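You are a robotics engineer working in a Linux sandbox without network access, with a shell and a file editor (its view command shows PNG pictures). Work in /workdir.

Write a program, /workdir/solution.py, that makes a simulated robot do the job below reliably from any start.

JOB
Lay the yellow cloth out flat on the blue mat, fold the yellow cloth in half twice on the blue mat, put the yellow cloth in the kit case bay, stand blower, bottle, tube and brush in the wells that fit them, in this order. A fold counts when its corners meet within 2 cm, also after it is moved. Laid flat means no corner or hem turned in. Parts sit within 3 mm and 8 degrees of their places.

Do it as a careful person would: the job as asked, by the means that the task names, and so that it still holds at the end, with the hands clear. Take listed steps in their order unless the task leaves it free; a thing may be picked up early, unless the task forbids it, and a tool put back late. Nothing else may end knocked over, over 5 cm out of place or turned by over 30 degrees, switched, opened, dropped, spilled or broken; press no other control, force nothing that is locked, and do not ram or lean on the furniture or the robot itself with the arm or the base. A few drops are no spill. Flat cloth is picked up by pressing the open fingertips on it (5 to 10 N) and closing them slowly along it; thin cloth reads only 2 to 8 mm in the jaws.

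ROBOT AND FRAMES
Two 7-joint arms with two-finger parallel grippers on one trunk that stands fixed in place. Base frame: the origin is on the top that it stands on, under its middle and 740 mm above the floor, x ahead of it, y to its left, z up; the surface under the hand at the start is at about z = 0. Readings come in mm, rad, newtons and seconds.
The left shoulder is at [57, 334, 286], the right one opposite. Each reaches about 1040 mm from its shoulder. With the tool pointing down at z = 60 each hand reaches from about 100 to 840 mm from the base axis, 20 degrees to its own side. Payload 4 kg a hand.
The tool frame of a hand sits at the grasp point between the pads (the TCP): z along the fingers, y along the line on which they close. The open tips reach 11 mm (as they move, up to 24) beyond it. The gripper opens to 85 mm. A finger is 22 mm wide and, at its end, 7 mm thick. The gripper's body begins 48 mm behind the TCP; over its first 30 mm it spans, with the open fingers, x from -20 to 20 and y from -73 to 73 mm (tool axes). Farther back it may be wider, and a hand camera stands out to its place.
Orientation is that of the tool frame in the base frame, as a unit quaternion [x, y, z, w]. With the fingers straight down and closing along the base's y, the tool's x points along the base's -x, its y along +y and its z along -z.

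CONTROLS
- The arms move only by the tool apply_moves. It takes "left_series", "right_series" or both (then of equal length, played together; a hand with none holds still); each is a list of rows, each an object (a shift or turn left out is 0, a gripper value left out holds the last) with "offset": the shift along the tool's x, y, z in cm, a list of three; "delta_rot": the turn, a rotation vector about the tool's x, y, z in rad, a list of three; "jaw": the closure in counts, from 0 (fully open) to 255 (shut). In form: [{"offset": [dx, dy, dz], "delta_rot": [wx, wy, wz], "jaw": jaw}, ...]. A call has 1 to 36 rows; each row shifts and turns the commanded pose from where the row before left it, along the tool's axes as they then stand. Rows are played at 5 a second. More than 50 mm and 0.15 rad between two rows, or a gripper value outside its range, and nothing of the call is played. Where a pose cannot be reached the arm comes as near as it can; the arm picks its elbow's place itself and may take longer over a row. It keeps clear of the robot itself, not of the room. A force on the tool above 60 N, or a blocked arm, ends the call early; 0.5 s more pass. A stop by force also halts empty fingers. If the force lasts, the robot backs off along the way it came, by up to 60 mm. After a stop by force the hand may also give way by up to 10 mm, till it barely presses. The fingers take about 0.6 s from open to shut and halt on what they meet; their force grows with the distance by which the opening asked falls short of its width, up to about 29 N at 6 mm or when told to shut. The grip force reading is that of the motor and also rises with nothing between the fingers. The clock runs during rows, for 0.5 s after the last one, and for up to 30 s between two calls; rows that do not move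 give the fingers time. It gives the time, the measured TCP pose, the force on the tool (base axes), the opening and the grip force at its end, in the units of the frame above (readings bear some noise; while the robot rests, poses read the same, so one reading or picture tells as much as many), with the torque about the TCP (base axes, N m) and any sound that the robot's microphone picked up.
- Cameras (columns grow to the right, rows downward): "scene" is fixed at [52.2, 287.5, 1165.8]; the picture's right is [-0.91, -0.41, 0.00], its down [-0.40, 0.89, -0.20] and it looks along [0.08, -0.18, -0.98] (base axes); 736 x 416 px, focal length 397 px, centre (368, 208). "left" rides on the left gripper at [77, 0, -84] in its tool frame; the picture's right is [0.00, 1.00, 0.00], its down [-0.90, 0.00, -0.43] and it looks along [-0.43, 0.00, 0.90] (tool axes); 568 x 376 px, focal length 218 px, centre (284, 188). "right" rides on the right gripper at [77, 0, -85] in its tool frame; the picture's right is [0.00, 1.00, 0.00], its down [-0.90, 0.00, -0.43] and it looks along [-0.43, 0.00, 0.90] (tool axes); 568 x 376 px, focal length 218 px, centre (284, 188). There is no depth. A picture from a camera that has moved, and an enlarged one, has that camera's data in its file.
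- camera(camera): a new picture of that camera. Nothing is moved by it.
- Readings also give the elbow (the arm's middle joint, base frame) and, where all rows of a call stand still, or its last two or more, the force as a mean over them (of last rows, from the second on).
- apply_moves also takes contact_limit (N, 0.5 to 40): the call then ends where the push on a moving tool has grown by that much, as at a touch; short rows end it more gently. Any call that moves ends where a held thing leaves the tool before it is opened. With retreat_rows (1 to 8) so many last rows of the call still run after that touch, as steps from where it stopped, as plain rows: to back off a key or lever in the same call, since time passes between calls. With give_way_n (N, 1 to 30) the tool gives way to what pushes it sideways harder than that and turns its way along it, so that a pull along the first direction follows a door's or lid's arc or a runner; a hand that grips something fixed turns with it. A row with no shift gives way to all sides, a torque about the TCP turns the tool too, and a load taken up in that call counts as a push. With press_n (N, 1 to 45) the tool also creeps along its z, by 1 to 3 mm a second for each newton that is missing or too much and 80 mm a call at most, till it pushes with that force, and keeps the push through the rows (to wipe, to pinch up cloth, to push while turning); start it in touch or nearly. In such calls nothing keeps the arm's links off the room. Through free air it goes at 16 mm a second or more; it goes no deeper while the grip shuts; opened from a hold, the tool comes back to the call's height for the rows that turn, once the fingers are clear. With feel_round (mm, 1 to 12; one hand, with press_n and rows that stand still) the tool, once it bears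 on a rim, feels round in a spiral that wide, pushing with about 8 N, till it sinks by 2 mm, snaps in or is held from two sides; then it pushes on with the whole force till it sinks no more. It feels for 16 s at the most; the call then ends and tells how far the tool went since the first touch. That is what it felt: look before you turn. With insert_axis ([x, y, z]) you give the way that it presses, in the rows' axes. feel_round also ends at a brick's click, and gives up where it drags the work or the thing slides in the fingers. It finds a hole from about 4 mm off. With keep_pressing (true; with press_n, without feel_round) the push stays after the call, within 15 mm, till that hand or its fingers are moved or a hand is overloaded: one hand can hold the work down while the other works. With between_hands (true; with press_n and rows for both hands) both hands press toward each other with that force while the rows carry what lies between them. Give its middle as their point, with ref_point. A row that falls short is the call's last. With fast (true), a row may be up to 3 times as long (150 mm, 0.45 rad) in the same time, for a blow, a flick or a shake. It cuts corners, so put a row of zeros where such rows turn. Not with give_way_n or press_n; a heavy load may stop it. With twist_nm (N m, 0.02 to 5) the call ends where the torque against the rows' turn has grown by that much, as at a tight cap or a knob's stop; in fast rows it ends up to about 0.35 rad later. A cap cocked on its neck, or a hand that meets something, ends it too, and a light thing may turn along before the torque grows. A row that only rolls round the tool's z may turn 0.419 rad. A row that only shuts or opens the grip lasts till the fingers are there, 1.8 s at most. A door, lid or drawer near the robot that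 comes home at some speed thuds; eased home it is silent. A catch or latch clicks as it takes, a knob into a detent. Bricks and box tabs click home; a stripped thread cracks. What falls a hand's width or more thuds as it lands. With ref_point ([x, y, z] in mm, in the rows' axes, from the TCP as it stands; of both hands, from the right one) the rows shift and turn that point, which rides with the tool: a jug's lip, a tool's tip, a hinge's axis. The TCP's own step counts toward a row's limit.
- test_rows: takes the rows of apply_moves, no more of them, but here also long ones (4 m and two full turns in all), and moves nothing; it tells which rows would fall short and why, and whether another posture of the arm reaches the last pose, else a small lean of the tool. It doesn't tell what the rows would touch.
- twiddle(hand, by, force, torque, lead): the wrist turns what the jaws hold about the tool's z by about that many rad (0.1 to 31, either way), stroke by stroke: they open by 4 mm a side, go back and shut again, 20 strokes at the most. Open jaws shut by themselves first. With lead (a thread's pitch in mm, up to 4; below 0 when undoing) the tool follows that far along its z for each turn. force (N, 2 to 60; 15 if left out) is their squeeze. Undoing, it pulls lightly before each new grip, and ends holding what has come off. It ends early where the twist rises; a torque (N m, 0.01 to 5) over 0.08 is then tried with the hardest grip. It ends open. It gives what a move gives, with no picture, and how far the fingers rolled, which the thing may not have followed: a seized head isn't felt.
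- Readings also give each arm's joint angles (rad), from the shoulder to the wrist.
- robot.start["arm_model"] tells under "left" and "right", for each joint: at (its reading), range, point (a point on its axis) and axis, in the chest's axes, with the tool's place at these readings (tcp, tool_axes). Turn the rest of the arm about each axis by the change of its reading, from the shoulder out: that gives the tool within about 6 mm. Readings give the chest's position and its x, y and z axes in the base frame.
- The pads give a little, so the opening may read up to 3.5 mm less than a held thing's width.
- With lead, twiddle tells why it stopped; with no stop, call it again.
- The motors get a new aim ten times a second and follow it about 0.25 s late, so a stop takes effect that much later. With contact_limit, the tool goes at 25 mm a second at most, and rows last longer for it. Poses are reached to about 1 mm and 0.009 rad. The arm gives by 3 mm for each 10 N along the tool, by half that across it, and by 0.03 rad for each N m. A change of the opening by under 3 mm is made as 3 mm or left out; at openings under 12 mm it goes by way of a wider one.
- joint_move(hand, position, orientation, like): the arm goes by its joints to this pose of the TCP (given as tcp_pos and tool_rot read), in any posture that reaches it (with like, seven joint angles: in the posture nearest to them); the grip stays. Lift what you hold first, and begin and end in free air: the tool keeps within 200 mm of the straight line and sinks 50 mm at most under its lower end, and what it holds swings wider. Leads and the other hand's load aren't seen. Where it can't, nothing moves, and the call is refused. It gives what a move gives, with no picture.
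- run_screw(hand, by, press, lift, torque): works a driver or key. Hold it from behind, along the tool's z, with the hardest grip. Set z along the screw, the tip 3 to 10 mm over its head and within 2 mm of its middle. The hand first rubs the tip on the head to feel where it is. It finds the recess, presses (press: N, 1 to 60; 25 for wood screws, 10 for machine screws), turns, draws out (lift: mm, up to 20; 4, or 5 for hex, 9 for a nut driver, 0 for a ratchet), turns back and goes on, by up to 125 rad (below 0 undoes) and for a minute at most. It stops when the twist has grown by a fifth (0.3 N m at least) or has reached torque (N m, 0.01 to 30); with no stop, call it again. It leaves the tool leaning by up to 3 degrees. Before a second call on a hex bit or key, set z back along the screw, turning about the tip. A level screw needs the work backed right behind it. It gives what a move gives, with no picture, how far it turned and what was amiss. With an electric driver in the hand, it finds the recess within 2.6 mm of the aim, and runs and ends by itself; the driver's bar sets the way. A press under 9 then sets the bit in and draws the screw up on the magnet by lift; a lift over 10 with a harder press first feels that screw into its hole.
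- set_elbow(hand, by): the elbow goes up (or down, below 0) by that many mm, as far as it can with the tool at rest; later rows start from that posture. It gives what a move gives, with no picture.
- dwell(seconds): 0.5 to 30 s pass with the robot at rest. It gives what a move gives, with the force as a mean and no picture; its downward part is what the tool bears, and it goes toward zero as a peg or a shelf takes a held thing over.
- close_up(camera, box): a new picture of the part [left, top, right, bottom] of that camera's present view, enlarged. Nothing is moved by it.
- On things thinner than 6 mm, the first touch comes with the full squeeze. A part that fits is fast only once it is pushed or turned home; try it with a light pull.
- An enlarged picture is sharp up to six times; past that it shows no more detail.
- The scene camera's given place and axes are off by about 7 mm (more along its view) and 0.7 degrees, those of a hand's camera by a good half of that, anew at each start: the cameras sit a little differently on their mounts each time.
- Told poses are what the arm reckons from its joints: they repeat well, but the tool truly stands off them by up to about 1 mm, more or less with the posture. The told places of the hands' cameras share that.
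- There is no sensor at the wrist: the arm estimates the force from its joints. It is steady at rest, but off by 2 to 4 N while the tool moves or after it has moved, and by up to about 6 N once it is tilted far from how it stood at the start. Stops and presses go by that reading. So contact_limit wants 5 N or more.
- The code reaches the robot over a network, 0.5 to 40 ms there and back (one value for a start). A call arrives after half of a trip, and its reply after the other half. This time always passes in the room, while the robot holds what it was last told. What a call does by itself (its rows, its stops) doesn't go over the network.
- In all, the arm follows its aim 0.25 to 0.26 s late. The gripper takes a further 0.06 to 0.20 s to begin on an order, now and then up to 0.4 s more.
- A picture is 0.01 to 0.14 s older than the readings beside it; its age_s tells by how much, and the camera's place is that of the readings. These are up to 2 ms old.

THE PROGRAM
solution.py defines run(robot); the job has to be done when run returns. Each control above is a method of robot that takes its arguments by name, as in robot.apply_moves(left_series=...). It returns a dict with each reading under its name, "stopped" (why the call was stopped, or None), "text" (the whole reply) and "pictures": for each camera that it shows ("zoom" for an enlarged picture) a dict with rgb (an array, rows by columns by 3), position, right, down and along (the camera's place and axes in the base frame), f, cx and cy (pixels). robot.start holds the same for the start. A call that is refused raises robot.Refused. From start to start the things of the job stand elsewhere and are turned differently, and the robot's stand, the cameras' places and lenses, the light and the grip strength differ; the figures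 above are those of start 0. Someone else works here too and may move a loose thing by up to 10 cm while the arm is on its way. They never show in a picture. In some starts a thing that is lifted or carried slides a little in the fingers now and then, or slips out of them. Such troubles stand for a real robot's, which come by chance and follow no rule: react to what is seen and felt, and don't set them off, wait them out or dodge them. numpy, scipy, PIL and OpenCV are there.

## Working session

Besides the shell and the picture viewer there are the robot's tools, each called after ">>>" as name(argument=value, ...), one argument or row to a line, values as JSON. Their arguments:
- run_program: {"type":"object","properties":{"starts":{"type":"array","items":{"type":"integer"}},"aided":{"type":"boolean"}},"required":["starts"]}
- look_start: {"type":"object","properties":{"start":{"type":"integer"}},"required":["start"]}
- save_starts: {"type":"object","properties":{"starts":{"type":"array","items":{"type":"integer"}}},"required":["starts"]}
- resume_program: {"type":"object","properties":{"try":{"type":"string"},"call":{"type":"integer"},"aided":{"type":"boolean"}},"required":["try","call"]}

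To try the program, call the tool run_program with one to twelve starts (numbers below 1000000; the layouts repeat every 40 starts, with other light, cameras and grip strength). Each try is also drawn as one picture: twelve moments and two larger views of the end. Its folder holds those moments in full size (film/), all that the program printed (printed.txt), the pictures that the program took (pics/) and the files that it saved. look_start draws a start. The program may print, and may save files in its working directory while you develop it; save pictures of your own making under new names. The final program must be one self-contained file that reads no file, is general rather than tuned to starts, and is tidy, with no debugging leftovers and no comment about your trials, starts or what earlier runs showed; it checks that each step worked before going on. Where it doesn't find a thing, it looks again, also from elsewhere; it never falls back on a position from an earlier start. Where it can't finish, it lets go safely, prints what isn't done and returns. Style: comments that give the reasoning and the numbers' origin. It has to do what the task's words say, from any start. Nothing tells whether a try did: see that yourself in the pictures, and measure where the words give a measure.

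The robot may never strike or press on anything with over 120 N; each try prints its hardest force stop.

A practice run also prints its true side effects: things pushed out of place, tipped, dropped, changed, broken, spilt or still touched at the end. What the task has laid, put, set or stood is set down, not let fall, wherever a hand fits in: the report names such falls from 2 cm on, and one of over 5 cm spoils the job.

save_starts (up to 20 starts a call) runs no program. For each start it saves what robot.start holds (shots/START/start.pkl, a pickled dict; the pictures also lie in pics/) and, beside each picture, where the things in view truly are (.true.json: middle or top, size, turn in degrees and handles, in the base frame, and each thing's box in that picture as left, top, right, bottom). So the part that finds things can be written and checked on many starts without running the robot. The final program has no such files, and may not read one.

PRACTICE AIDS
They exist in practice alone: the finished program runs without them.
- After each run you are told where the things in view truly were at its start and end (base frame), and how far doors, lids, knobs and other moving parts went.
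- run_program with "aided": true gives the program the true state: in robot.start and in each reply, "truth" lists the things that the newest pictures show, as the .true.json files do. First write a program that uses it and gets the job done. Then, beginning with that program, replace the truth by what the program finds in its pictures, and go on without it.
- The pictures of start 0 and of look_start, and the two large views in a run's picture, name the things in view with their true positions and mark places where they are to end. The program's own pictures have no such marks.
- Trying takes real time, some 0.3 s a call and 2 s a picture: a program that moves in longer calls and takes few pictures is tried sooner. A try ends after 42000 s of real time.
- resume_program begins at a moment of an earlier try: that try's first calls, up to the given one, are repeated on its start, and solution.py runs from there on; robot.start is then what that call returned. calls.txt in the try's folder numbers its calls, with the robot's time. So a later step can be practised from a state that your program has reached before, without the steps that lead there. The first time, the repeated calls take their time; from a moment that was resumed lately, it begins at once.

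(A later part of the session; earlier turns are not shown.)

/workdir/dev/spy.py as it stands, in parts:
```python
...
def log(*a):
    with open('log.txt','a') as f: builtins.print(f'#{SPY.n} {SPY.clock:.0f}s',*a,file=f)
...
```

>>> run_program(
  starts=[13,14,15,16,17,18,19,20,21,22,23,24],
  aided=true,
)

```text
start 13: the program ran to its end; ended at 971 s after 614 calls; force stops 0; side effects: none; picture: runs/056_start13/film.png
truly, at the start (base frame, mm): yellow cloth middle [311.0, 38.0, 16.0], its own corners [[295.0, -82.0, 3.0], [310.0, 14.0, 1.0], [376.0, 149.0, 1.0], [411.0, 33.0, 1.0]], 23% lying open; blue mat top [235.0, 60.0, 0.0], turned 90.0 degrees; kit case bay top [377.0, 360.0, 4.0], turned 90.0 degrees; air blower middle [351.0, -286.0, 58.0], turned -116.0 degrees; lens fluid bottle middle [360.0, -63.0, 40.0], turned 93.0 degrees; swab tube middle [306.0, -160.0, 40.0], turned -5.0 degrees; lens brush middle [364.0, -167.0, 37.0], turned 66.0 degrees; kit case middle [345.0, 360.0, 14.0], turned 90.0 degrees
truly, at the end (base frame, mm): yellow cloth middle [319.0, 17.0, 14.0], its own corners [[419.0, 56.0, 1.0], [215.0, 86.0, 11.0], [227.0, 97.0, 1.0], [435.0, 30.0, 1.0]], 21% lying open; blue mat top [235.0, 60.0, 0.0], turned 90.0 degrees; kit case bay top [377.0, 360.0, 4.0], turned 90.0 degrees; air blower middle [351.0, -286.0, 58.0], turned -116.0 degrees; lens fluid bottle middle [479.0, -323.0, 40.0], turned 94.0 degrees; swab tube middle [273.0, -275.0, 40.0], turned 25.0 degrees; lens brush middle [432.0, -275.0, 37.0], turned 66.0 degrees; kit case middle [345.0, 360.0, 14.0], turned 90.0 degrees
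truly, parts that move: brown shipping box lid flap turns from 90 (shut) to 0 (open) degrees: 0 at the start, 0 to 0 on the way, 0 at the end; brown shipping box lid turns from 90 (shut) to 0 (open) degrees: 0 at the start, 0 to 0 on the way, 0 at the end; brown shipping box right lid wing turns from 90 (shut) to 0 (open) degrees: 0 at the start, 0 to 0 on the way, 0 at the end; brown shipping box left lid wing turns from 90 (shut) to 0 (open) degrees: 0 at the start, 0 to 0 on the way, 0 at the end
stop 971s stages 0000100000120 troubles 1

start 14: the program ran to its end; ended at 591 s after 405 calls; force stops 0; side effects: none; picture: runs/056_start14/film.png
truly, at the start (base frame, mm): yellow cloth middle [241.0, 30.0, 20.0], its own corners [[245.0, -88.0, 1.0], [227.0, 0.0, 11.0], [276.0, 157.0, 1.0], [225.0, 10.0, 47.0]], 19% lying open; blue mat top [235.0, 60.0, 0.0], turned 90.0 degrees; kit case bay top [377.0, 360.0, 4.0], turned 90.0 degrees; air blower middle [390.0, -135.0, 58.0], turned 34.0 degrees; lens fluid bottle middle [441.0, -220.0, 40.0], turned 33.0 degrees; swab tube middle [324.0, -277.0, 40.0], turned 137.0 degrees; lens brush middle [232.0, -165.0, 37.0], turned 56.0 degrees; kit case middle [345.0, 360.0, 14.0], turned 90.0 degrees
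truly, at the end (base frame, mm): yellow cloth middle [384.0, 353.0, 9.0], its own corners [[444.0, 284.0, 13.0], [450.0, 287.0, 12.0], [460.0, 292.0, 6.0], [468.0, 290.0, 19.0]], 25% lying open; blue mat top [235.0, 60.0, 0.0], turned 90.0 degrees; kit case bay top [377.0, 360.0, 4.0], turned 90.0 degrees; air blower middle [233.0, 280.0, 62.0], turned 39.0 degrees; lens fluid bottle middle [234.0, 347.0, 44.0], turned 44.0 degrees; swab tube middle [233.0, 401.0, 44.0], turned 136.0 degrees; lens brush middle [234.0, 447.0, 41.0], turned 48.0 degrees; kit case middle [345.0, 360.0, 14.0], turned 90.0 degrees; brown shipping box lid flap middle [315.0, 643.0, 2.0], turned to 0.0 degrees (shut 90.0, open 0.0); brown shipping box right lid wing middle [209.0, 741.0, 2.0], turned to 0.0 degrees (shut 90.0, open 0.0); brown shipping box lid middle [315.0, 744.0, 2.0], turned to 0.0 degrees (shut 90.0, open 0.0); brown shipping box left lid wing middle [421.0, 741.0, 2.0], turned to 0.0 degrees (shut 90.0, open 0.0); leaflet middle [41.0, 940.0, 133.0], turned 90.0 degrees
truly, parts that move: brown shipping box lid flap turns from 90 (shut) to 0 (open) degrees: 0 at the start, 0 to 0 on the way, 0 at the end; brown shipping box lid turns from 90 (shut) to 0 (open) degrees: 0 at the start, 0 to 0 on the way, 0 at the end; brown shipping box right lid wing turns from 90 (shut) to 0 (open) degrees: 0 at the start, 0 to 0 on the way, 0 at the end; brown shipping box left lid wing turns from 90 (shut) to 0 (open) degrees: 0 at the start, 0 to 0 on the way, 0 at the end; brown shipping box left back ear turns from 90 (shut) to 0 (open) degrees: 0 at the start, 0 to 0 on the way, 0 at the end; brown shipping box back wall turns from 90 (shut) to 0 (open) degrees: -0 at the start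, -0 to -0 on the way, -0 at the end
ok 591s stages 0001234 troubles 0

start 15: the program ran to its end; ended at 704 s after 465 calls; force stops 0; side effects: none; picture: runs/056_start15/film.png
truly, at the start (base frame, mm): yellow cloth middle [261.0, 12.0, 18.0], its own corners [[320.0, -97.0, 1.0], [251.0, -15.0, 4.0], [283.0, 103.0, 1.0], [332.0, 10.0, 26.0]], 21% lying open; blue mat top [235.0, 10.0, 0.0], turned 90.0 degrees; kit case bay top [377.0, 310.0, 4.0], turned 90.0 degrees; air blower middle [366.0, -163.0, 58.0], turned -156.0 degrees; lens fluid bottle middle [155.0, -372.0, 40.0], turned -91.0 degrees; swab tube middle [341.0, -233.0, 40.0], turned -153.0 degrees; lens brush middle [176.0, -283.0, 37.0], turned 96.0 degrees; kit case middle [345.0, 310.0, 14.0], turned 90.0 degrees
truly, at the end (base frame, mm): yellow cloth middle [394.0, 301.0, 9.0], its own corners [[448.0, 382.0, 5.0], [463.0, 377.0, 17.0], [460.0, 382.0, 5.0], [465.0, 372.0, 7.0]], 25% lying open; blue mat top [235.0, 10.0, 0.0], turned 90.0 degrees; kit case bay top [377.0, 310.0, 4.0], turned 90.0 degrees; air blower middle [234.0, 230.0, 62.0], turned -112.0 degrees; lens fluid bottle middle [234.0, 297.0, 44.0], turned -91.0 degrees; swab tube middle [233.0, 351.0, 44.0], turned -161.0 degrees; lens brush middle [233.0, 397.0, 41.0], turned 112.0 degrees; kit case middle [345.0, 310.0, 14.0], turned 90.0 degrees; brown shipping box lid flap middle [315.0, 593.0, 2.0], turned to 0.0 degrees (shut 90.0, open 0.0); brown shipping box lid middle [315.0, 694.0, 2.0], turned to 0.0 degrees (shut 90.0, open 0.0); brown shipping box left lid wing middle [421.0, 691.0, 2.0], turned to 0.0 degrees (shut 90.0, open 0.0); leaflet middle [41.0, 890.0, 133.0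], turned 90.0 degrees; brown shipping box back wall middle [315.0, 800.0, 2.0], turned to -0.0 degrees (shut 90.0, open 0.0)
truly, parts that move: brown shipping box lid flap turns from 90 (shut) to 0 (open) degrees: 0 at the start, 0 to 0 on the way, 0 at the end; brown shipping box lid turns from 90 (shut) to 0 (open) degrees: 0 at the start, 0 to 0 on the way, 0 at the end; brown shipping box right lid wing turns from 90 (shut) to 0 (open) degrees: 0 at the start, 0 to 0 on the way, 0 at the end; brown shipping box left lid wing turns from 90 (shut) to 0 (open) degrees: 0 at the start, 0 to 0 on the way, 0 at the end; brown shipping box left back ear turns from 90 (shut) to 0 (open) degrees: 0 at the start, 0 to 0 on the way, 0 at the end; brown shipping box back wall turns from 90 (shut) to 0 (open) degrees: -0 at the start, -0 to -0 on the way, -0 at the end
ok 704s stages 00012234 troubles 1

start 16: the program ran to its end; ended at 926 s after 543 calls; force stops 0; side effects: none; picture: runs/056_start16/film.png
truly, at the start (base frame, mm): yellow cloth middle [251.0, -16.0, 21.0], its own corners [[243.0, -154.0, 3.0], [222.0, -57.0, 10.0], [270.0, 33.0, 6.0], [230.0, -71.0, 47.0]], 19% lying open; blue mat top [235.0, 60.0, 0.0], turned 90.0 degrees; kit case bay top [377.0, 360.0, 4.0], turned 90.0 degrees; air blower middle [405.0, -76.0, 58.0], turned -61.0 degrees; lens fluid bottle middle [302.0, -304.0, 40.0], turned 122.0 degrees; swab tube middle [462.0, -177.0, 40.0], turned 152.0 degrees; lens brush middle [226.0, -180.0, 37.0], turned 61.0 degrees; kit case middle [345.0, 360.0, 14.0], turned 90.0 degrees
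truly, at the end (base frame, mm): yellow cloth middle [251.0, 41.0, 8.0], its own corners [[307.0, 177.0, 1.0], [350.0, 84.0, 15.0], [238.0, -131.0, 6.0], [222.0, -103.0, 26.0]], 35% lying open; blue mat top [235.0, 60.0, 0.0], turned 90.0 degrees; kit case bay top [377.0, 360.0, 4.0], turned 90.0 degrees; air blower middle [400.0, -276.0, 58.0], turned -61.0 degrees; lens fluid bottle middle [302.0, -304.0, 40.0], turned 122.0 degrees; swab tube middle [449.0, -325.0, 40.0], turned 147.0 degrees; lens brush middle [479.0, -277.0, 37.0], turned 61.0 degrees; kit case middle [345.0, 360.0, 14.0], turned 90.0 degrees
truly, parts that move: brown shipping box lid flap turns from 90 (shut) to 0 (open) degrees: 0 at the start, 0 to 0 on the way, 0 at the end; brown shipping box lid turns from 90 (shut) to 0 (open) degrees: 0 at the start, 0 to 0 on the way, 0 at the end; brown shipping box right lid wing turns from 90 (shut) to 0 (open) degrees: 0 at the start, 0 to 0 on the way, 0 at the end; brown shipping box left lid wing turns from 90 (shut) to 0 (open) degrees: 0 at the start, 0 to 0 on the way, 0 at the end
stop 926s stages 000012000000 troubles 1

start 17: the program ran to its end; ended at 911 s after 568 calls; force stops 0; side effects: none; picture: runs/056_start17/film.png
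truly, at the start (base frame, mm): yellow cloth middle [261.0, 60.0, 16.0], its own corners [[258.0, -71.0, 1.0], [232.0, 14.0, 1.0], [305.0, 204.0, 1.0], [233.0, 49.0, 35.0]], 22% lying open; blue mat top [235.0, 60.0, 0.0], turned 90.0 degrees; kit case bay top [377.0, 360.0, 4.0], turned 90.0 degrees; air blower middle [470.0, -317.0, 58.0], turned -32.0 degrees; lens fluid bottle middle [387.0, -142.0, 40.0], turned -68.0 degrees; swab tube middle [456.0, -153.0, 40.0], turned -164.0 degrees; lens brush middle [312.0, -110.0, 37.0], turned 101.0 degrees; kit case middle [345.0, 360.0, 14.0], turned 90.0 degrees
truly, at the end (base frame, mm): yellow cloth middle [259.0, 39.0, 5.0], its own corners [[412.0, 111.0, 8.0], [169.0, 155.0, 7.0], [340.0, -31.0, 5.0], [278.0, -152.0, 12.0]], 53% lying open; blue mat top [235.0, 60.0, 0.0], turned 90.0 degrees; kit case bay top [377.0, 360.0, 4.0], turned 90.0 degrees; air blower middle [470.0, -317.0, 58.0], turned -32.0 degrees; lens fluid bottle middle [320.0, -278.0, 40.0], turned -68.0 degrees; swab tube middle [400.0, -277.0, 40.0], turned -164.0 degrees; lens brush middle [368.0, -325.0, 37.0], turned 101.0 degrees; kit case middle [345.0, 360.0, 14.0], turned 90.0 degrees
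truly, parts that move: brown shipping box lid flap turns from 90 (shut) to 0 (open) degrees: 0 at the start, 0 to 0 on the way, 0 at the end; brown shipping box lid turns from 90 (shut) to 0 (open) degrees: 0 at the start, 0 to 0 on the way, 0 at the end; brown shipping box right lid wing turns from 90 (shut) to 0 (open) degrees: 0 at the start, 0 to 0 on the way, 0 at the end; brown shipping box left lid wing turns from 90 (shut) to 0 (open) degrees: 0 at the start, 0 to 0 on the way, 0 at the end
stop 911s stages 001000012000 troubles 1

start 18: the program ran to its end; ended at 852 s after 540 calls; force stops 0; side effects: none; picture: runs/056_start18/film.png
truly, at the start (base frame, mm): yellow cloth middle [199.0, 33.0, 16.0], its own corners [[263.0, -73.0, 18.0], [191.0, -13.0, 6.0], [246.0, 148.0, 3.0], [133.0, -23.0, 1.0]], 27% lying open; blue mat top [185.0, 60.0, 0.0], turned 90.0 degrees; kit case bay top [327.0, 360.0, 4.0], turned 90.0 degrees; air blower middle [220.0, -304.0, 58.0], turned -134.0 degrees; lens fluid bottle middle [309.0, -195.0, 40.0], turned 100.0 degrees; swab tube middle [293.0, -273.0, 40.0], turned 168.0 degrees; lens brush middle [365.0, -194.0, 37.0], turned 74.0 degrees; kit case middle [295.0, 360.0, 14.0], turned 90.0 degrees
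truly, at the end (base frame, mm): yellow cloth middle [333.0, 355.0, 8.0], its own corners [[410.0, 287.0, 5.0], [400.0, 281.0, 5.0], [413.0, 289.0, 13.0], [409.0, 284.0, 6.0]], 25% lying open; air blower middle [184.0, 282.0, 62.0], turned -135.0 degrees; lens fluid bottle middle [184.0, 348.0, 44.0], turned 70.0 degrees; swab tube middle [184.0, 402.0, 44.0], turned 167.0 degrees; lens brush middle [185.0, 448.0, 41.0], turned 90.0 degrees; kit case middle [296.0, 361.0, 14.0], turned 90.0 degrees; brown shipping box lid flap middle [265.0, 643.0, 2.0], turned to 0.0 degrees (shut 90.0, open 0.0); brown shipping box right lid wing middle [159.0, 741.0, 2.0], turned to 0.0 degrees (shut 90.0, open 0.0); brown shipping box lid middle [265.0, 744.0, 2.0], turned to 0.0 degrees (shut 90.0, open 0.0); brown shipping box left lid wing middle [371.0, 741.0, 2.0], turned to 0.0 degrees (shut 90.0, open 0.0); brown shipping box right back ear middle [149.0, 851.0, 2.0], turned to 0.0 degrees (shut 90.0, open 0.0)
truly, parts that move: brown shipping box lid flap turns from 90 (shut) to 0 (open) degrees: 0 at the start, 0 to 0 on the way, 0 at the end; brown shipping box lid turns from 90 (shut) to 0 (open) degrees: 0 at the start, 0 to 0 on the way, 0 at the end; brown shipping box right lid wing turns from 90 (shut) to 0 (open) degrees: 0 at the start, 0 to 0 on the way, 0 at the end; brown shipping box left lid wing turns from 90 (shut) to 0 (open) degrees: 0 at the start, 0 to 0 on the way, 0 at the end; brown shipping box left back ear turns from 90 (shut) to 0 (open) degrees: 0 at the start, 0 to 0 on the way, 0 at the end; brown shipping box back wall turns from 90 (shut) to 0 (open) degrees: -0 at the start, -0 to -0 on the way, -0 at the end; brown shipping box right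 back ear turns from 90 (shut) to 0 (open) degrees: 0 at the start, 0 to 0 on the way, 0 at the end
ok 852s stages 00000001234 troubles 0

start 19: the program ran to its end; ended at 1193 s after 757 calls; force stops 0; side effects: none; picture: runs/056_start19/film.png
truly, at the start (base frame, mm): yellow cloth middle [232.0, 46.0, 17.0], its own corners [[283.0, -97.0, 1.0], [231.0, 4.0, 1.0], [234.0, 138.0, 1.0], [238.0, 13.0, 49.0]], 24% lying open; blue mat top [235.0, 60.0, 0.0], turned 90.0 degrees; kit case bay top [377.0, 360.0, 4.0], turned 90.0 degrees; air blower middle [385.0, -205.0, 58.0], turned -162.0 degrees; lens fluid bottle middle [161.0, -302.0, 40.0], turned -24.0 degrees; swab tube middle [178.0, -149.0, 40.0], turned -163.0 degrees; lens brush middle [298.0, -253.0, 37.0], turned 70.0 degrees; kit case middle [345.0, 360.0, 14.0], turned 90.0 degrees
truly, at the end (base frame, mm): yellow cloth middle [382.0, 350.0, 9.0], its own corners [[460.0, 286.0, 9.0], [451.0, 277.0, 11.0], [455.0, 298.0, 6.0], [448.0, 287.0, 18.0]], 25% lying open; blue mat top [235.0, 60.0, 0.0], turned 90.0 degrees; kit case bay top [377.0, 360.0, 4.0], turned 90.0 degrees; air blower middle [233.0, 280.0, 62.0], turned 169.0 degrees; lens fluid bottle middle [232.0, 346.0, 44.0], turned -25.0 degrees; swab tube middle [232.0, 400.0, 44.0], turned 170.0 degrees; lens brush middle [232.0, 445.0, 41.0], turned 55.0 degrees; kit case middle [345.0, 360.0, 14.0], turned 90.0 degrees; brown shipping box lid flap middle [315.0, 643.0, 2.0], turned to 0.0 degrees (shut 90.0, open 0.0); brown shipping box right lid wing middle [209.0, 741.0, 2.0], turned to 0.0 degrees (shut 90.0, open 0.0); brown shipping box lid middle [315.0, 744.0, 2.0], turned to 0.0 degrees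 (shut 90.0, open 0.0); brown shipping box left lid wing middle [421.0, 741.0, 2.0], turned to 0.0 degrees (shut 90.0, open 0.0); leaflet middle [41.0, 940.0, 133.0], turned 90.0 degrees
truly, parts that move: brown shipping box lid flap turns from 90 (shut) to 0 (open) degrees: 0 at the start, 0 to 0 on the way, 0 at the end; brown shipping box lid turns from 90 (shut) to 0 (open) degrees: 0 at the start, 0 to 0 on the way, 0 at the end; brown shipping box right lid wing turns from 90 (shut) to 0 (open) degrees: 0 at the start, 0 to 0 on the way, 0 at the end; brown shipping box left lid wing turns from 90 (shut) to 0 (open) degrees: 0 at the start, 0 to 0 on the way, 0 at the end; brown shipping box left back ear turns from 90 (shut) to 0 (open) degrees: 0 at the start, 0 to 0 on the way, 0 at the end; brown shipping box back wall turns from 90 (shut) to 0 (open) degrees: -0 at the start, -0 to -0 on the way, -0 at the end; brown shipping box right back ear turns from 90 (shut) to 0 (open) degrees: 0 at the start, 0 to 0 on the way, 0 at the end
ok 1193s stages 000000001234 troubles 4

start 20: the program ran to its end; ended at 537 s after 362 calls; force stops 0; side effects: none; picture: runs/056_start20/film.png
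truly, at the start (base frame, mm): yellow cloth middle [283.0, 7.0, 20.0], its own corners [[276.0, -119.0, 11.0], [251.0, -23.0, 7.0], [356.0, 127.0, 3.0], [249.0, -24.0, 64.0]], 21% lying open; blue mat top [235.0, 60.0, 0.0], turned 90.0 degrees; kit case bay top [377.0, 360.0, 4.0], turned 90.0 degrees; air blower middle [337.0, -204.0, 58.0], turned 3.0 degrees; lens fluid bottle middle [212.0, -262.0, 40.0], turned -123.0 degrees; swab tube middle [339.0, -299.0, 40.0], turned -65.0 degrees; lens brush middle [266.0, -268.0, 37.0], turned 57.0 degrees; kit case middle [345.0, 360.0, 14.0], turned 90.0 degrees
truly, at the end (base frame, mm): yellow cloth middle [389.0, 357.0, 8.0], its own corners [[463.0, 287.0, 5.0], [463.0, 288.0, 5.0], [473.0, 294.0, 16.0], [475.0, 297.0, 10.0]], 26% lying open; blue mat top [235.0, 60.0, 0.0], turned 90.0 degrees; kit case bay top [378.0, 362.0, 4.0], turned 90.0 degrees; air blower middle [235.0, 283.0, 62.0], turned -13.0 degrees; lens fluid bottle middle [235.0, 349.0, 44.0], turned -123.0 degrees; swab tube middle [235.0, 404.0, 44.0], turned -65.0 degrees; lens brush middle [236.0, 450.0, 41.0], turned 36.0 degrees; kit case middle [346.0, 362.0, 14.0], turned 90.0 degrees; brown shipping box lid flap middle [315.0, 643.0, 2.0], turned to 0.0 degrees (shut 90.0, open 0.0); brown shipping box right lid wing middle [209.0, 741.0, 2.0], turned to 0.0 degrees (shut 90.0, open 0.0); brown shipping box lid middle [315.0, 744.0, 2.0], turned to 0.0 degrees (shut 90.0, open 0.0); brown shipping box left lid wing middle [421.0, 741.0, 2.0], turned to 0.0 degrees (shut 90.0, open 0.0); brown shipping box right back ear middle [199.0, 851.0, 2.0], turned to 0.0 degrees (shut 90.0, open 0.0); leaflet middle [41.0, 940.0, 133.0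], turned 90.0 degrees
truly, parts that move: brown shipping box lid flap turns from 90 (shut) to 0 (open) degrees: 0 at the start, 0 to 0 on the way, 0 at the end; brown shipping box lid turns from 90 (shut) to 0 (open) degrees: 0 at the start, 0 to 0 on the way, 0 at the end; brown shipping box right lid wing turns from 90 (shut) to 0 (open) degrees: 0 at the start, 0 to 0 on the way, 0 at the end; brown shipping box left lid wing turns from 90 (shut) to 0 (open) degrees: 0 at the start, 0 to 0 on the way, 0 at the end; brown shipping box left back ear turns from 90 (shut) to 0 (open) degrees: 0 at the start, 0 to 0 on the way, 0 at the end; brown shipping box back wall turns from 90 (shut) to 0 (open) degrees: -0 at the start, -0 to -0 on the way, -0 at the end; brown shipping box right back ear turns from 90 (shut) to 0 (open) degrees: 0 at the start, 0 to 0 on the way, 0 at the end
ok 536s stages 001234 troubles 0

start 21: the program ran to its end; ended at 777 s after 495 calls; force stops 0; side effects: none; picture: runs/056_start21/film.png
truly, at the start (base frame, mm): yellow cloth middle [268.0, -26.0, 21.0], its own corners [[314.0, -126.0, 2.0], [256.0, -54.0, 1.0], [304.0, 77.0, 2.0], [241.0, -87.0, 33.0]], 19% lying open; blue mat top [235.0, -40.0, 0.0], turned 90.0 degrees; kit case bay top [377.0, 260.0, 4.0], turned 90.0 degrees; air blower middle [319.0, -237.0, 58.0], turned -129.0 degrees; lens fluid bottle middle [469.0, -228.0, 40.0], turned 7.0 degrees; swab tube middle [407.0, -295.0, 40.0], turned -19.0 degrees; lens brush middle [143.0, -298.0, 37.0], turned 91.0 degrees; kit case middle [345.0, 260.0, 14.0], turned 90.0 degrees
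truly, at the end (base frame, mm): yellow cloth middle [381.0, 256.0, 8.0], its own corners [[461.0, 187.0, 9.0], [458.0, 192.0, 7.0], [455.0, 187.0, 5.0], [450.0, 194.0, 15.0]], 25% lying open; blue mat top [235.0, -40.0, 0.0], turned 90.0 degrees; kit case bay top [377.0, 260.0, 4.0], turned 90.0 degrees; air blower middle [233.0, 181.0, 62.0], turned -99.0 degrees; lens fluid bottle middle [233.0, 247.0, 44.0], turned 8.0 degrees; swab tube middle [233.0, 301.0, 44.0], turned -19.0 degrees; lens brush middle [233.0, 348.0, 41.0], turned 107.0 degrees; kit case middle [345.0, 260.0, 14.0], turned 90.0 degrees; brown shipping box lid flap middle [315.0, 543.0, 2.0], turned to 0.0 degrees (shut 90.0, open 0.0); brown shipping box lid middle [315.0, 644.0, 2.0], turned to 0.0 degrees (shut 90.0, open 0.0); leaflet middle [41.0, 840.0, 133.0], turned 90.0 degrees; brown shipping box left lid wing middle [421.0, 641.0, 2.0], turned to 0.0 degrees (shut 90.0, open 0.0); brown shipping box right back ear middle [199.0, 751.0, 2.0], turned to 0.0 degrees (shut 90.0, open 0.0); brown shipping box back wall middle [315.0, 750.0, 2.0], turned to -0.0 degrees (shut 90.0, open 0.0); brown shipping box right side middle [199.0, 862.0, 2.0], turned to 0.0 degrees (shut 90.0, open 0.0)
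truly, parts that move: brown shipping box lid flap turns from 90 (shut) to 0 (open) degrees: 0 at the start, 0 to 0 on the way, 0 at the end; brown shipping box lid turns from 90 (shut) to 0 (open) degrees: 0 at the start, 0 to 0 on the way, 0 at the end; brown shipping box right lid wing turns from 90 (shut) to 0 (open) degrees: 0 at the start, 0 to 0 on the way, 0 at the end; brown shipping box left lid wing turns from 90 (shut) to 0 (open) degrees: 0 at the start, 0 to 0 on the way, 0 at the end; brown shipping box back wall turns from 90 (shut) to 0 (open) degrees: -0 at the start, -0 to -0 on the way, -0 at the end; brown shipping box left back ear turns from 90 (shut) to 0 (open) degrees: 0 at the start, 0 to 0 on the way, 0 at the end; brown shipping box right back ear turns from 90 (shut) to 0 (open) degrees: 0 at the start, 0 to 0 on the way, 0 at the end; brown shipping box right side turns from 90 (shut) to 0 (open) degrees: 0 at the start, 0 to 0 on the way, 0 at the end
ok 777s stages 00011234 troubles 1

start 22: the program ran to its end; ended at 982 s after 613 calls; force stops 0; side effects: none; picture: runs/056_start22/film.png
truly, at the start (base frame, mm): yellow cloth middle [237.0, 47.0, 20.0], its own corners [[214.0, -73.0, 1.0], [209.0, 23.0, 12.0], [309.0, 171.0, 1.0], [198.0, 21.0, 28.0]], 17% lying open; blue mat top [235.0, 60.0, 0.0], turned 90.0 degrees; kit case bay top [377.0, 360.0, 4.0], turned 90.0 degrees; air blower middle [314.0, -291.0, 58.0], turned 31.0 degrees; lens fluid bottle middle [206.0, -138.0, 40.0], turned 60.0 degrees; swab tube middle [307.0, -122.0, 40.0], turned -112.0 degrees; lens brush middle [395.0, -195.0, 37.0], turned 81.0 degrees; kit case middle [345.0, 360.0, 14.0], turned 90.0 degrees; brown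 shipping box lid flap middle [315.0, 643.0, 2.0], turned to 0.0 degrees (shut 90.0, open 0.0)
truly, at the end (base frame, mm): yellow cloth middle [277.0, 41.0, 6.0], its own corners [[382.0, -131.0, 1.0], [340.0, 128.0, 10.0], [252.0, 206.0, 15.0], [265.0, -52.0, 23.0]], 54% lying open; blue mat top [235.0, 60.0, 0.0], turned 90.0 degrees; kit case bay top [377.0, 360.0, 4.0], turned 90.0 degrees; air blower middle [314.0, -291.0, 58.0], turned 31.0 degrees; lens fluid bottle middle [478.0, -276.0, 40.0], turned 60.0 degrees; swab tube middle [431.0, -323.0, 40.0], turned -113.0 degrees; lens brush middle [399.0, -275.0, 37.0], turned 80.0 degrees; kit case middle [345.0, 360.0, 14.0], turned 90.0 degrees
truly, parts that move: brown shipping box lid flap turns from 90 (shut) to 0 (open) degrees: 0 at the start, 0 to 0 on the way, 0 at the end; brown shipping box lid turns from 90 (shut) to 0 (open) degrees: 0 at the start, 0 to 0 on the way, 0 at the end; brown shipping box right lid wing turns from 90 (shut) to 0 (open) degrees: 0 at the start, 0 to 0 on the way, 0 at the end; brown shipping box left lid wing turns from 90 (shut) to 0 (open) degrees: 0 at the start, 0 to 0 on the way, 0 at the end
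stop 982s stages 00000000000000000000 troubles 2

start 23: the program ran to its end; ended at 979 s after 608 calls; force stops 0; side effects: none; picture: runs/056_start23/film.png
truly, at the start (base frame, mm): yellow cloth middle [217.0, 57.0, 21.0], its own corners [[218.0, -89.0, 1.0], [191.0, 26.0, 3.0], [254.0, 118.0, 15.0], [225.0, 1.0, 54.0]], 21% lying open; blue mat top [235.0, 60.0, 0.0], turned 90.0 degrees; kit case bay top [377.0, 360.0, 4.0], turned 90.0 degrees; air blower middle [329.0, -312.0, 58.0], turned -164.0 degrees; lens fluid bottle middle [451.0, -257.0, 40.0], turned -70.0 degrees; swab tube middle [206.0, -109.0, 40.0], turned 105.0 degrees; lens brush middle [369.0, -95.0, 37.0], turned 95.0 degrees; kit case middle [345.0, 360.0, 14.0], turned 90.0 degrees
truly, at the end (base frame, mm): yellow cloth middle [238.0, -18.0, 7.0], its own corners [[305.0, -210.0, 8.0], [316.0, -54.0, 4.0], [209.0, 197.0, 1.0], [224.0, -66.0, 1.0]], 36% lying open; blue mat top [235.0, 60.0, 0.0], turned 90.0 degrees; kit case bay top [377.0, 360.0, 4.0], turned 90.0 degrees; air blower middle [329.0, -312.0, 58.0], turned -164.0 degrees; lens fluid bottle middle [451.0, -257.0, 40.0], turned -70.0 degrees; swab tube middle [256.0, -277.0, 40.0], turned 105.0 degrees; lens brush middle [383.0, -261.0, 37.0], turned 154.0 degrees
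truly, parts that move: brown shipping box lid flap turns from 90 (shut) to 0 (open) degrees: 0 at the start, 0 to 0 on the way, 0 at the end; brown shipping box lid turns from 90 (shut) to 0 (open) degrees: 0 at the start, 0 to 0 on the way, 0 at the end; brown shipping box right lid wing turns from 90 (shut) to 0 (open) degrees: 0 at the start, 0 to 0 on the way, 0 at the end; brown shipping box left lid wing turns from 90 (shut) to 0 (open) degrees: 0 at the start, 0 to 0 on the way, 0 at the end
stop 978s stages 000120000010000 troubles 2

start 24: the program ran to its end; ended at 931 s after 577 calls; force stops 0; side effects: none; picture: runs/056_start24/film.png
truly, at the start (base frame, mm): yellow cloth middle [247.0, 79.0, 18.0], its own corners [[251.0, -68.0, 1.0], [216.0, 31.0, 10.0], [311.0, 156.0, 1.0], [206.0, 88.0, 19.0]], 22% lying open; blue mat top [235.0, 60.0, 0.0], turned 90.0 degrees; kit case bay top [377.0, 360.0, 4.0], turned 90.0 degrees; air blower middle [369.0, -62.0, 58.0], turned -93.0 degrees; lens fluid bottle middle [335.0, -170.0, 40.0], turned -61.0 degrees; swab tube middle [443.0, -147.0, 40.0], turned 16.0 degrees; lens brush middle [232.0, -169.0, 37.0], turned 89.0 degrees; kit case middle [345.0, 360.0, 14.0], turned 90.0 degrees
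truly, at the end (base frame, mm): yellow cloth middle [279.0, 28.0, 18.0], its own corners [[308.0, -42.0, 1.0], [325.0, -9.0, 2.0], [259.0, -32.0, 1.0], [257.0, -10.0, 1.0]], 15% lying open; blue mat top [235.0, 60.0, 0.0], turned 90.0 degrees; kit case bay top [377.0, 360.0, 4.0], turned 90.0 degrees; air blower middle [367.0, -278.0, 58.0], turned -93.0 degrees; lens fluid bottle middle [464.0, -278.0, 40.0], turned -60.0 degrees; swab tube middle [432.0, -327.0, 40.0], turned 17.0 degrees; lens brush middle [288.0, -278.0, 37.0], turned 89.0 degrees; kit case middle [345.0, 360.0, 14.0], turned 90.0 degrees
truly, parts that move: brown shipping box lid flap turns from 90 (shut) to 0 (open) degrees: 0 at the start, 0 to 0 on the way, 0 at the end; brown shipping box lid turns from 90 (shut) to 0 (open) degrees: 0 at the start, 0 to 0 on the way, 0 at the end; brown shipping box right lid wing turns from 90 (shut) to 0 (open) degrees: 0 at the start, 0 to 0 on the way, 0 at the end; brown shipping box left lid wing turns from 90 (shut) to 0 (open) degrees: 0 at the start, 0 to 0 on the way, 0 at the end
stop 930s stages 0000000000001200 troubles 1
```

```bash
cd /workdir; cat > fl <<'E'
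#!/bin/bash
# fl RUN_start [width]: the folding episodes
awk '/ STAGE [1-3]/{f=1} {if(f)print} / STAGE [04]/{f=0}' /workdir/runs/$1/log.txt | grep -vE "look o|unwind|shift|OFF|hanging| way " | tr -d "'" | sed 's/PRINT Trying again/T/; s/ top / t/; s/ open / o/' | cut -c1-${2:-135}
E
chmod +x fl; for s in 13 16 17; do echo == $s; ./fl 056_start$s; done
```

```text
== 13
#257 396s STAGE 1 [[517,-107,3],[215,-96,1],[218,192,1],[517,190,5]] t13 o0.95 
#257 396s fold 1 -90
#263 404s pinch [1.2, 2.0]
#264 407s fold 1 90
#265 407s    test: right hand would fall short: row 7 (row 7: joint 4 at its end (1 is at the shoulder); short by 7.0 mm and 0.0 rad; n
#266 407s    test: left hand would fall short: row 4 (row 4: the arm would meet the other arm; short by 70.0 mm and 0.471 rad; another 
#273 422s pinch [2.0, 2.0]
#279 431s half [[520,73,1],[224,64,1],[206,-102,114],[505,-101,120]] t125 o0.63  [215,-102,117] [2.0, 2.0]
#280 431s corner left [201,92]
#281 431s corner right [520,96]
#285 434s close [[520,73,1],[224,64,1],[209,26,61],[507,31,66]] t73 o0.44 MISS1 78 [217,27,65] [2.0, 2.0]
#286 434s corner left [198,79]
#287 434s corner right [522,97]
#301 450s sides [[146,135],[315,308]] 13.8 1 0.464 -6
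#301 450s STAGE 0 [[520,85,1],[225,117,1],[210,64,2],[506,88,14]] t21 o0.46 MISS1 55
#513 824s STAGE 1 [[194,202,1],[500,190,1],[502,-111,1],[202,-94,23]] t23 o0.94 
#513 824s fold 1 -90
#519 832s pinch [0.0, 1.6]
#520 836s fold 1 90
#529 854s pinch [2.0, 2.3]
#535 863s half [[211,-101,121],[507,-90,110],[528,105,10],[220,111,1]] t129 o0.68  [217,-101,117] [2.0, 2.3]
#536 863s corner left [221,117]
#537 863s corner right [531,110]
#541 866s close [[229,52,67],[525,55,55],[530,116,10],[222,101,1]] t74 o0.49  [236,52,63] [2.0, 2.3]
#542 866s corner left [223,105]
#543 866s corner right [534,117]
#558 888s sides [[148,159],[317,311]] 6.4 0 0.505 18
#558 888s STAGE 2 [[227,105,5],[527,134,5],[531,136,6],[221,100,1]] t15 o0.5 MISS1 9
#561 905s pinch [2.3, 4.4]
#564 912s dragged [[247,85,5],[536,136,7],[539,141,10],[242,80,1]] t15 o0.48 MISS1 8 [478,112,69] [37.6, 36.8]
#568 914s corner left [549,139]
#569 914s corner right [563,-16]
#572 914s ready [[247,85,5],[536,136,7],[539,141,10],[242,80,1]] t15 o0.48 MISS1 8 [526,125,76] [85.2, 85.2]
#574 920s shut [[262,78,5],[549,136,21],[549,139,19],[256,72,1]] t32 o0.46 MISS1 9 [541,129,5] [2.3, 2.3]
#579 930s half [[490,35,5],[281,72,136],[281,75,135],[488,28,12]] t150 o0.34 MISS1 10 [281,65,119] [2.3, 2.3]
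#580 930s corner left [560,122]
#581 930s corner right [491,-111]
#585 931s half [[477,34,5],[266,72,136],[266,75,135],[475,27,12]] t150 o0.34 MISS1 10 [266,65,119] [2.3, 2.3]
#586 931s corner left [560,122]
#587 931s corner right [478,-111]
#591 933s half [[462,33,5],[251,72,136],[251,75,135],[460,27,12]] t150 o0.34 MISS1 9 [251,64,119] [2.3, 2.3]
#592 933s corner left [560,122]
#593 933s corner right [560,-122]
#594 934s T: the strips lower half didnt come to lie straight
#614 971s sides [[163,77],[138,219]] 15.4 3 0.204 -98
#614 971s STAGE 0 [[419,56,1],[215,86,11],[227,97,1],[435,30,1]] t40 o0.21 MISS1 31
== 16
#238 374s STAGE 1 [[202,-108,10],[202,202,5],[500,199,3],[501,-108,1]] t16 o0.95 
#238 374s fold 1 -90
#244 382s pinch [1.6, 2.0]
#250 391s half [[204,180,111],[200,-17,4],[501,-27,1],[500,182,106]] t130 o0.69  [502,192,115] [1.6, 2.0]
#251 391s corner left [506,-30]
#252 391s corner right [201,-18]
#256 395s close [[198,36,58],[199,-18,3],[501,-26,2],[492,25,52]] t75 o0.48 MISS1 77 [494,34,63] [1.6, 2.0]
#257 395s corner left [505,-27]
#258 395s corner right [202,-16]
#272 410s sides [[149,149],[309,317]] 3.3 0 0.489 -26
#272 410s STAGE 2 [[198,-33,4],[199,-35,3],[504,-26,2],[498,-13,2]] t15 o0.48 MISS1 14
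#275 432s pinch [3.6, 2.4]
#278 443s dragged [[259,-37,3],[252,-33,3],[552,-29,-1],[544,-22,3]] t14 o0.49 MISS1 11 [480,110,70] [36.9, 36.9]
#282 446s corner left [557,127]
#283 446s corner right [555,-29]
#286 446s ready [[259,-37,3],[252,-33,3],[552,-29,-1],[544,-22,3]] t14 o0.49 MISS1 11 [528,113,74] [85.2, 85.2]
#288 452s shut [[267,-32,3],[260,-28,3],[552,-24,24],[556,-14,34]] t34 o0.47 MISS1 15 [542,116,5] [8.0, 2.0]
#293 462s half [[483,-94,3],[496,-77,3],[283,-74,140],[282,-64,150]] t150 o0.36 MISS1 21 [283,65,121] [8.0, 2.0]
#294 462s corner left [513,61]
#295 462s corner right [500,-94]
#299 463s half [[473,-94,3],[486,-76,3],[268,-73,140],[267,-63,150]] t151 o0.37 MISS1 22 [268,64,121] [8.0, 2.0]
#300 463s corner left [503,62]
#301 463s corner right [490,-94]
#305 465s half [[458,-93,3],[471,-76,3],[253,-74,140],[253,-63,150]] t150 o0.36 MISS1 21 [253,64,121] [8.0, 2.0]
#306 465s corner left [486,63]
#307 465s corner right [478,-93]
#308 466s T: the strips lower half didnt come to lie straight
#328 504s sides [[112,87],[277,194]] 16.8 3 0.227 -52
#328 504s STAGE 0 [[367,38,1],[388,26,1],[311,-45,3],[295,-50,6]] t38 o0.25 MISS1 24 MISS2 120
== 17
#163 206s STAGE 1 [[505,-109,1],[494,198,1],[195,209,1],[195,-98,1]] t11 o0.96 
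#163 206s fold 1 -90
#170 217s pinch [1.9, 1.6]
#176 226s half [[513,191,116],[510,16,1],[200,14,1],[212,181,112]] t127 o0.65  [505,191,117] [1.9, 1.6]
#177 226s corner left [514,-12]
#178 226s corner right [200,-12]
#182 229s close [[511,53,61],[510,16,1],[200,14,1],[211,42,59]] t72 o0.45 MISS1 70 [503,53,62] [1.9, 1.6]
#183 229s corner left [515,-7]
#184 229s corner right [200,-11]
#198 244s sides [[139,142],[312,317]] 3.7 0 0.464 -17
#198 244s STAGE 0 [[514,-6,5],[509,14,1],[200,11,1],[212,-3,6]] t14 o0.46 MISS1 21
#376 576s STAGE 1 [[513,195,6],[505,-115,8],[199,-109,1],[213,199,1]] t11 o0.96 
#376 576s fold 1 -90
#383 586s pinch [0.0, 1.6]
#384 590s fold 1 90
#391 605s pinch [1.9, 1.6]
#397 614s half [[512,-92,110],[525,98,3],[218,120,2],[222,-90,101]] t128 o0.69  [212,-103,117] [1.9, 1.6]
#398 614s corner left [216,120]
#399 614s corner right [524,100]
#403 617s close [[523,44,54],[525,99,3],[217,119,2],[237,66,47]] t77 o0.5 MISS1 75 [223,55,65] [1.9, 1.6]
#404 617s corner left [216,119]
#405 617s corner right [524,99]
#419 633s sides [[155,151],[317,314]] 8.7 0 0.506 -5
#419 633s STAGE 2 [[524,98,5],[527,108,3],[215,141,1],[233,123,2]] t15 o0.5 MISS1 25
#422 655s pinch [1.6, 3.5]
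#425 661s dragged [[560,108,-14],[555,111,-21],[259,128,2],[284,116,2]] t13 o0.48 MISS1 28 [478,96,69] [37.3, 36.7]
#431 668s corner left [558,113]
#432 668s corner right [560,-42]
#435 668s ready [[560,108,-14],[555,111,-21],[259,128,2],[284,116,2]] t13 o0.48 MISS1 28 [526,93,74] [85.3, 84.8]
#437 674s shut [[549,108,15],[542,110,-5],[271,127,2],[295,115,2]] t30 o0.46 MISS1 27 [541,102,5] [7.3, 8.1]
#442 684s half [[284,73,133],[339,-88,31],[523,-17,2],[456,89,11]] t145 o0.42  [281,66,121] [7.3, 4.1]
#443 684s corner left [473,97]
#444 684s corner right [509,-106]
#448 686s half [[268,73,133],[325,-88,32],[511,-18,2],[445,88,11]] t145 o0.42  [266,66,121] [7.3, 4.1]
#449 686s corner left [560,122]
#450 686s corner right [495,-106]
#454 687s half [[254,72,133],[310,-88,32],[495,-19,2],[430,87,11]] t145 o0.42  [251,66,121] [7.3, 4.1]
#455 687s corner left [560,122]
#456 687s corner right [479,-107]
#457 688s T: the strips lower half didnt come to lie straight
#477 731s sides [[85,174],[251,258]] 50.5 3 0.261 -73
#477 731s STAGE 0 [[276,36,6],[324,34,1],[378,39,1],[443,94,7]] t38 o0.27 
```

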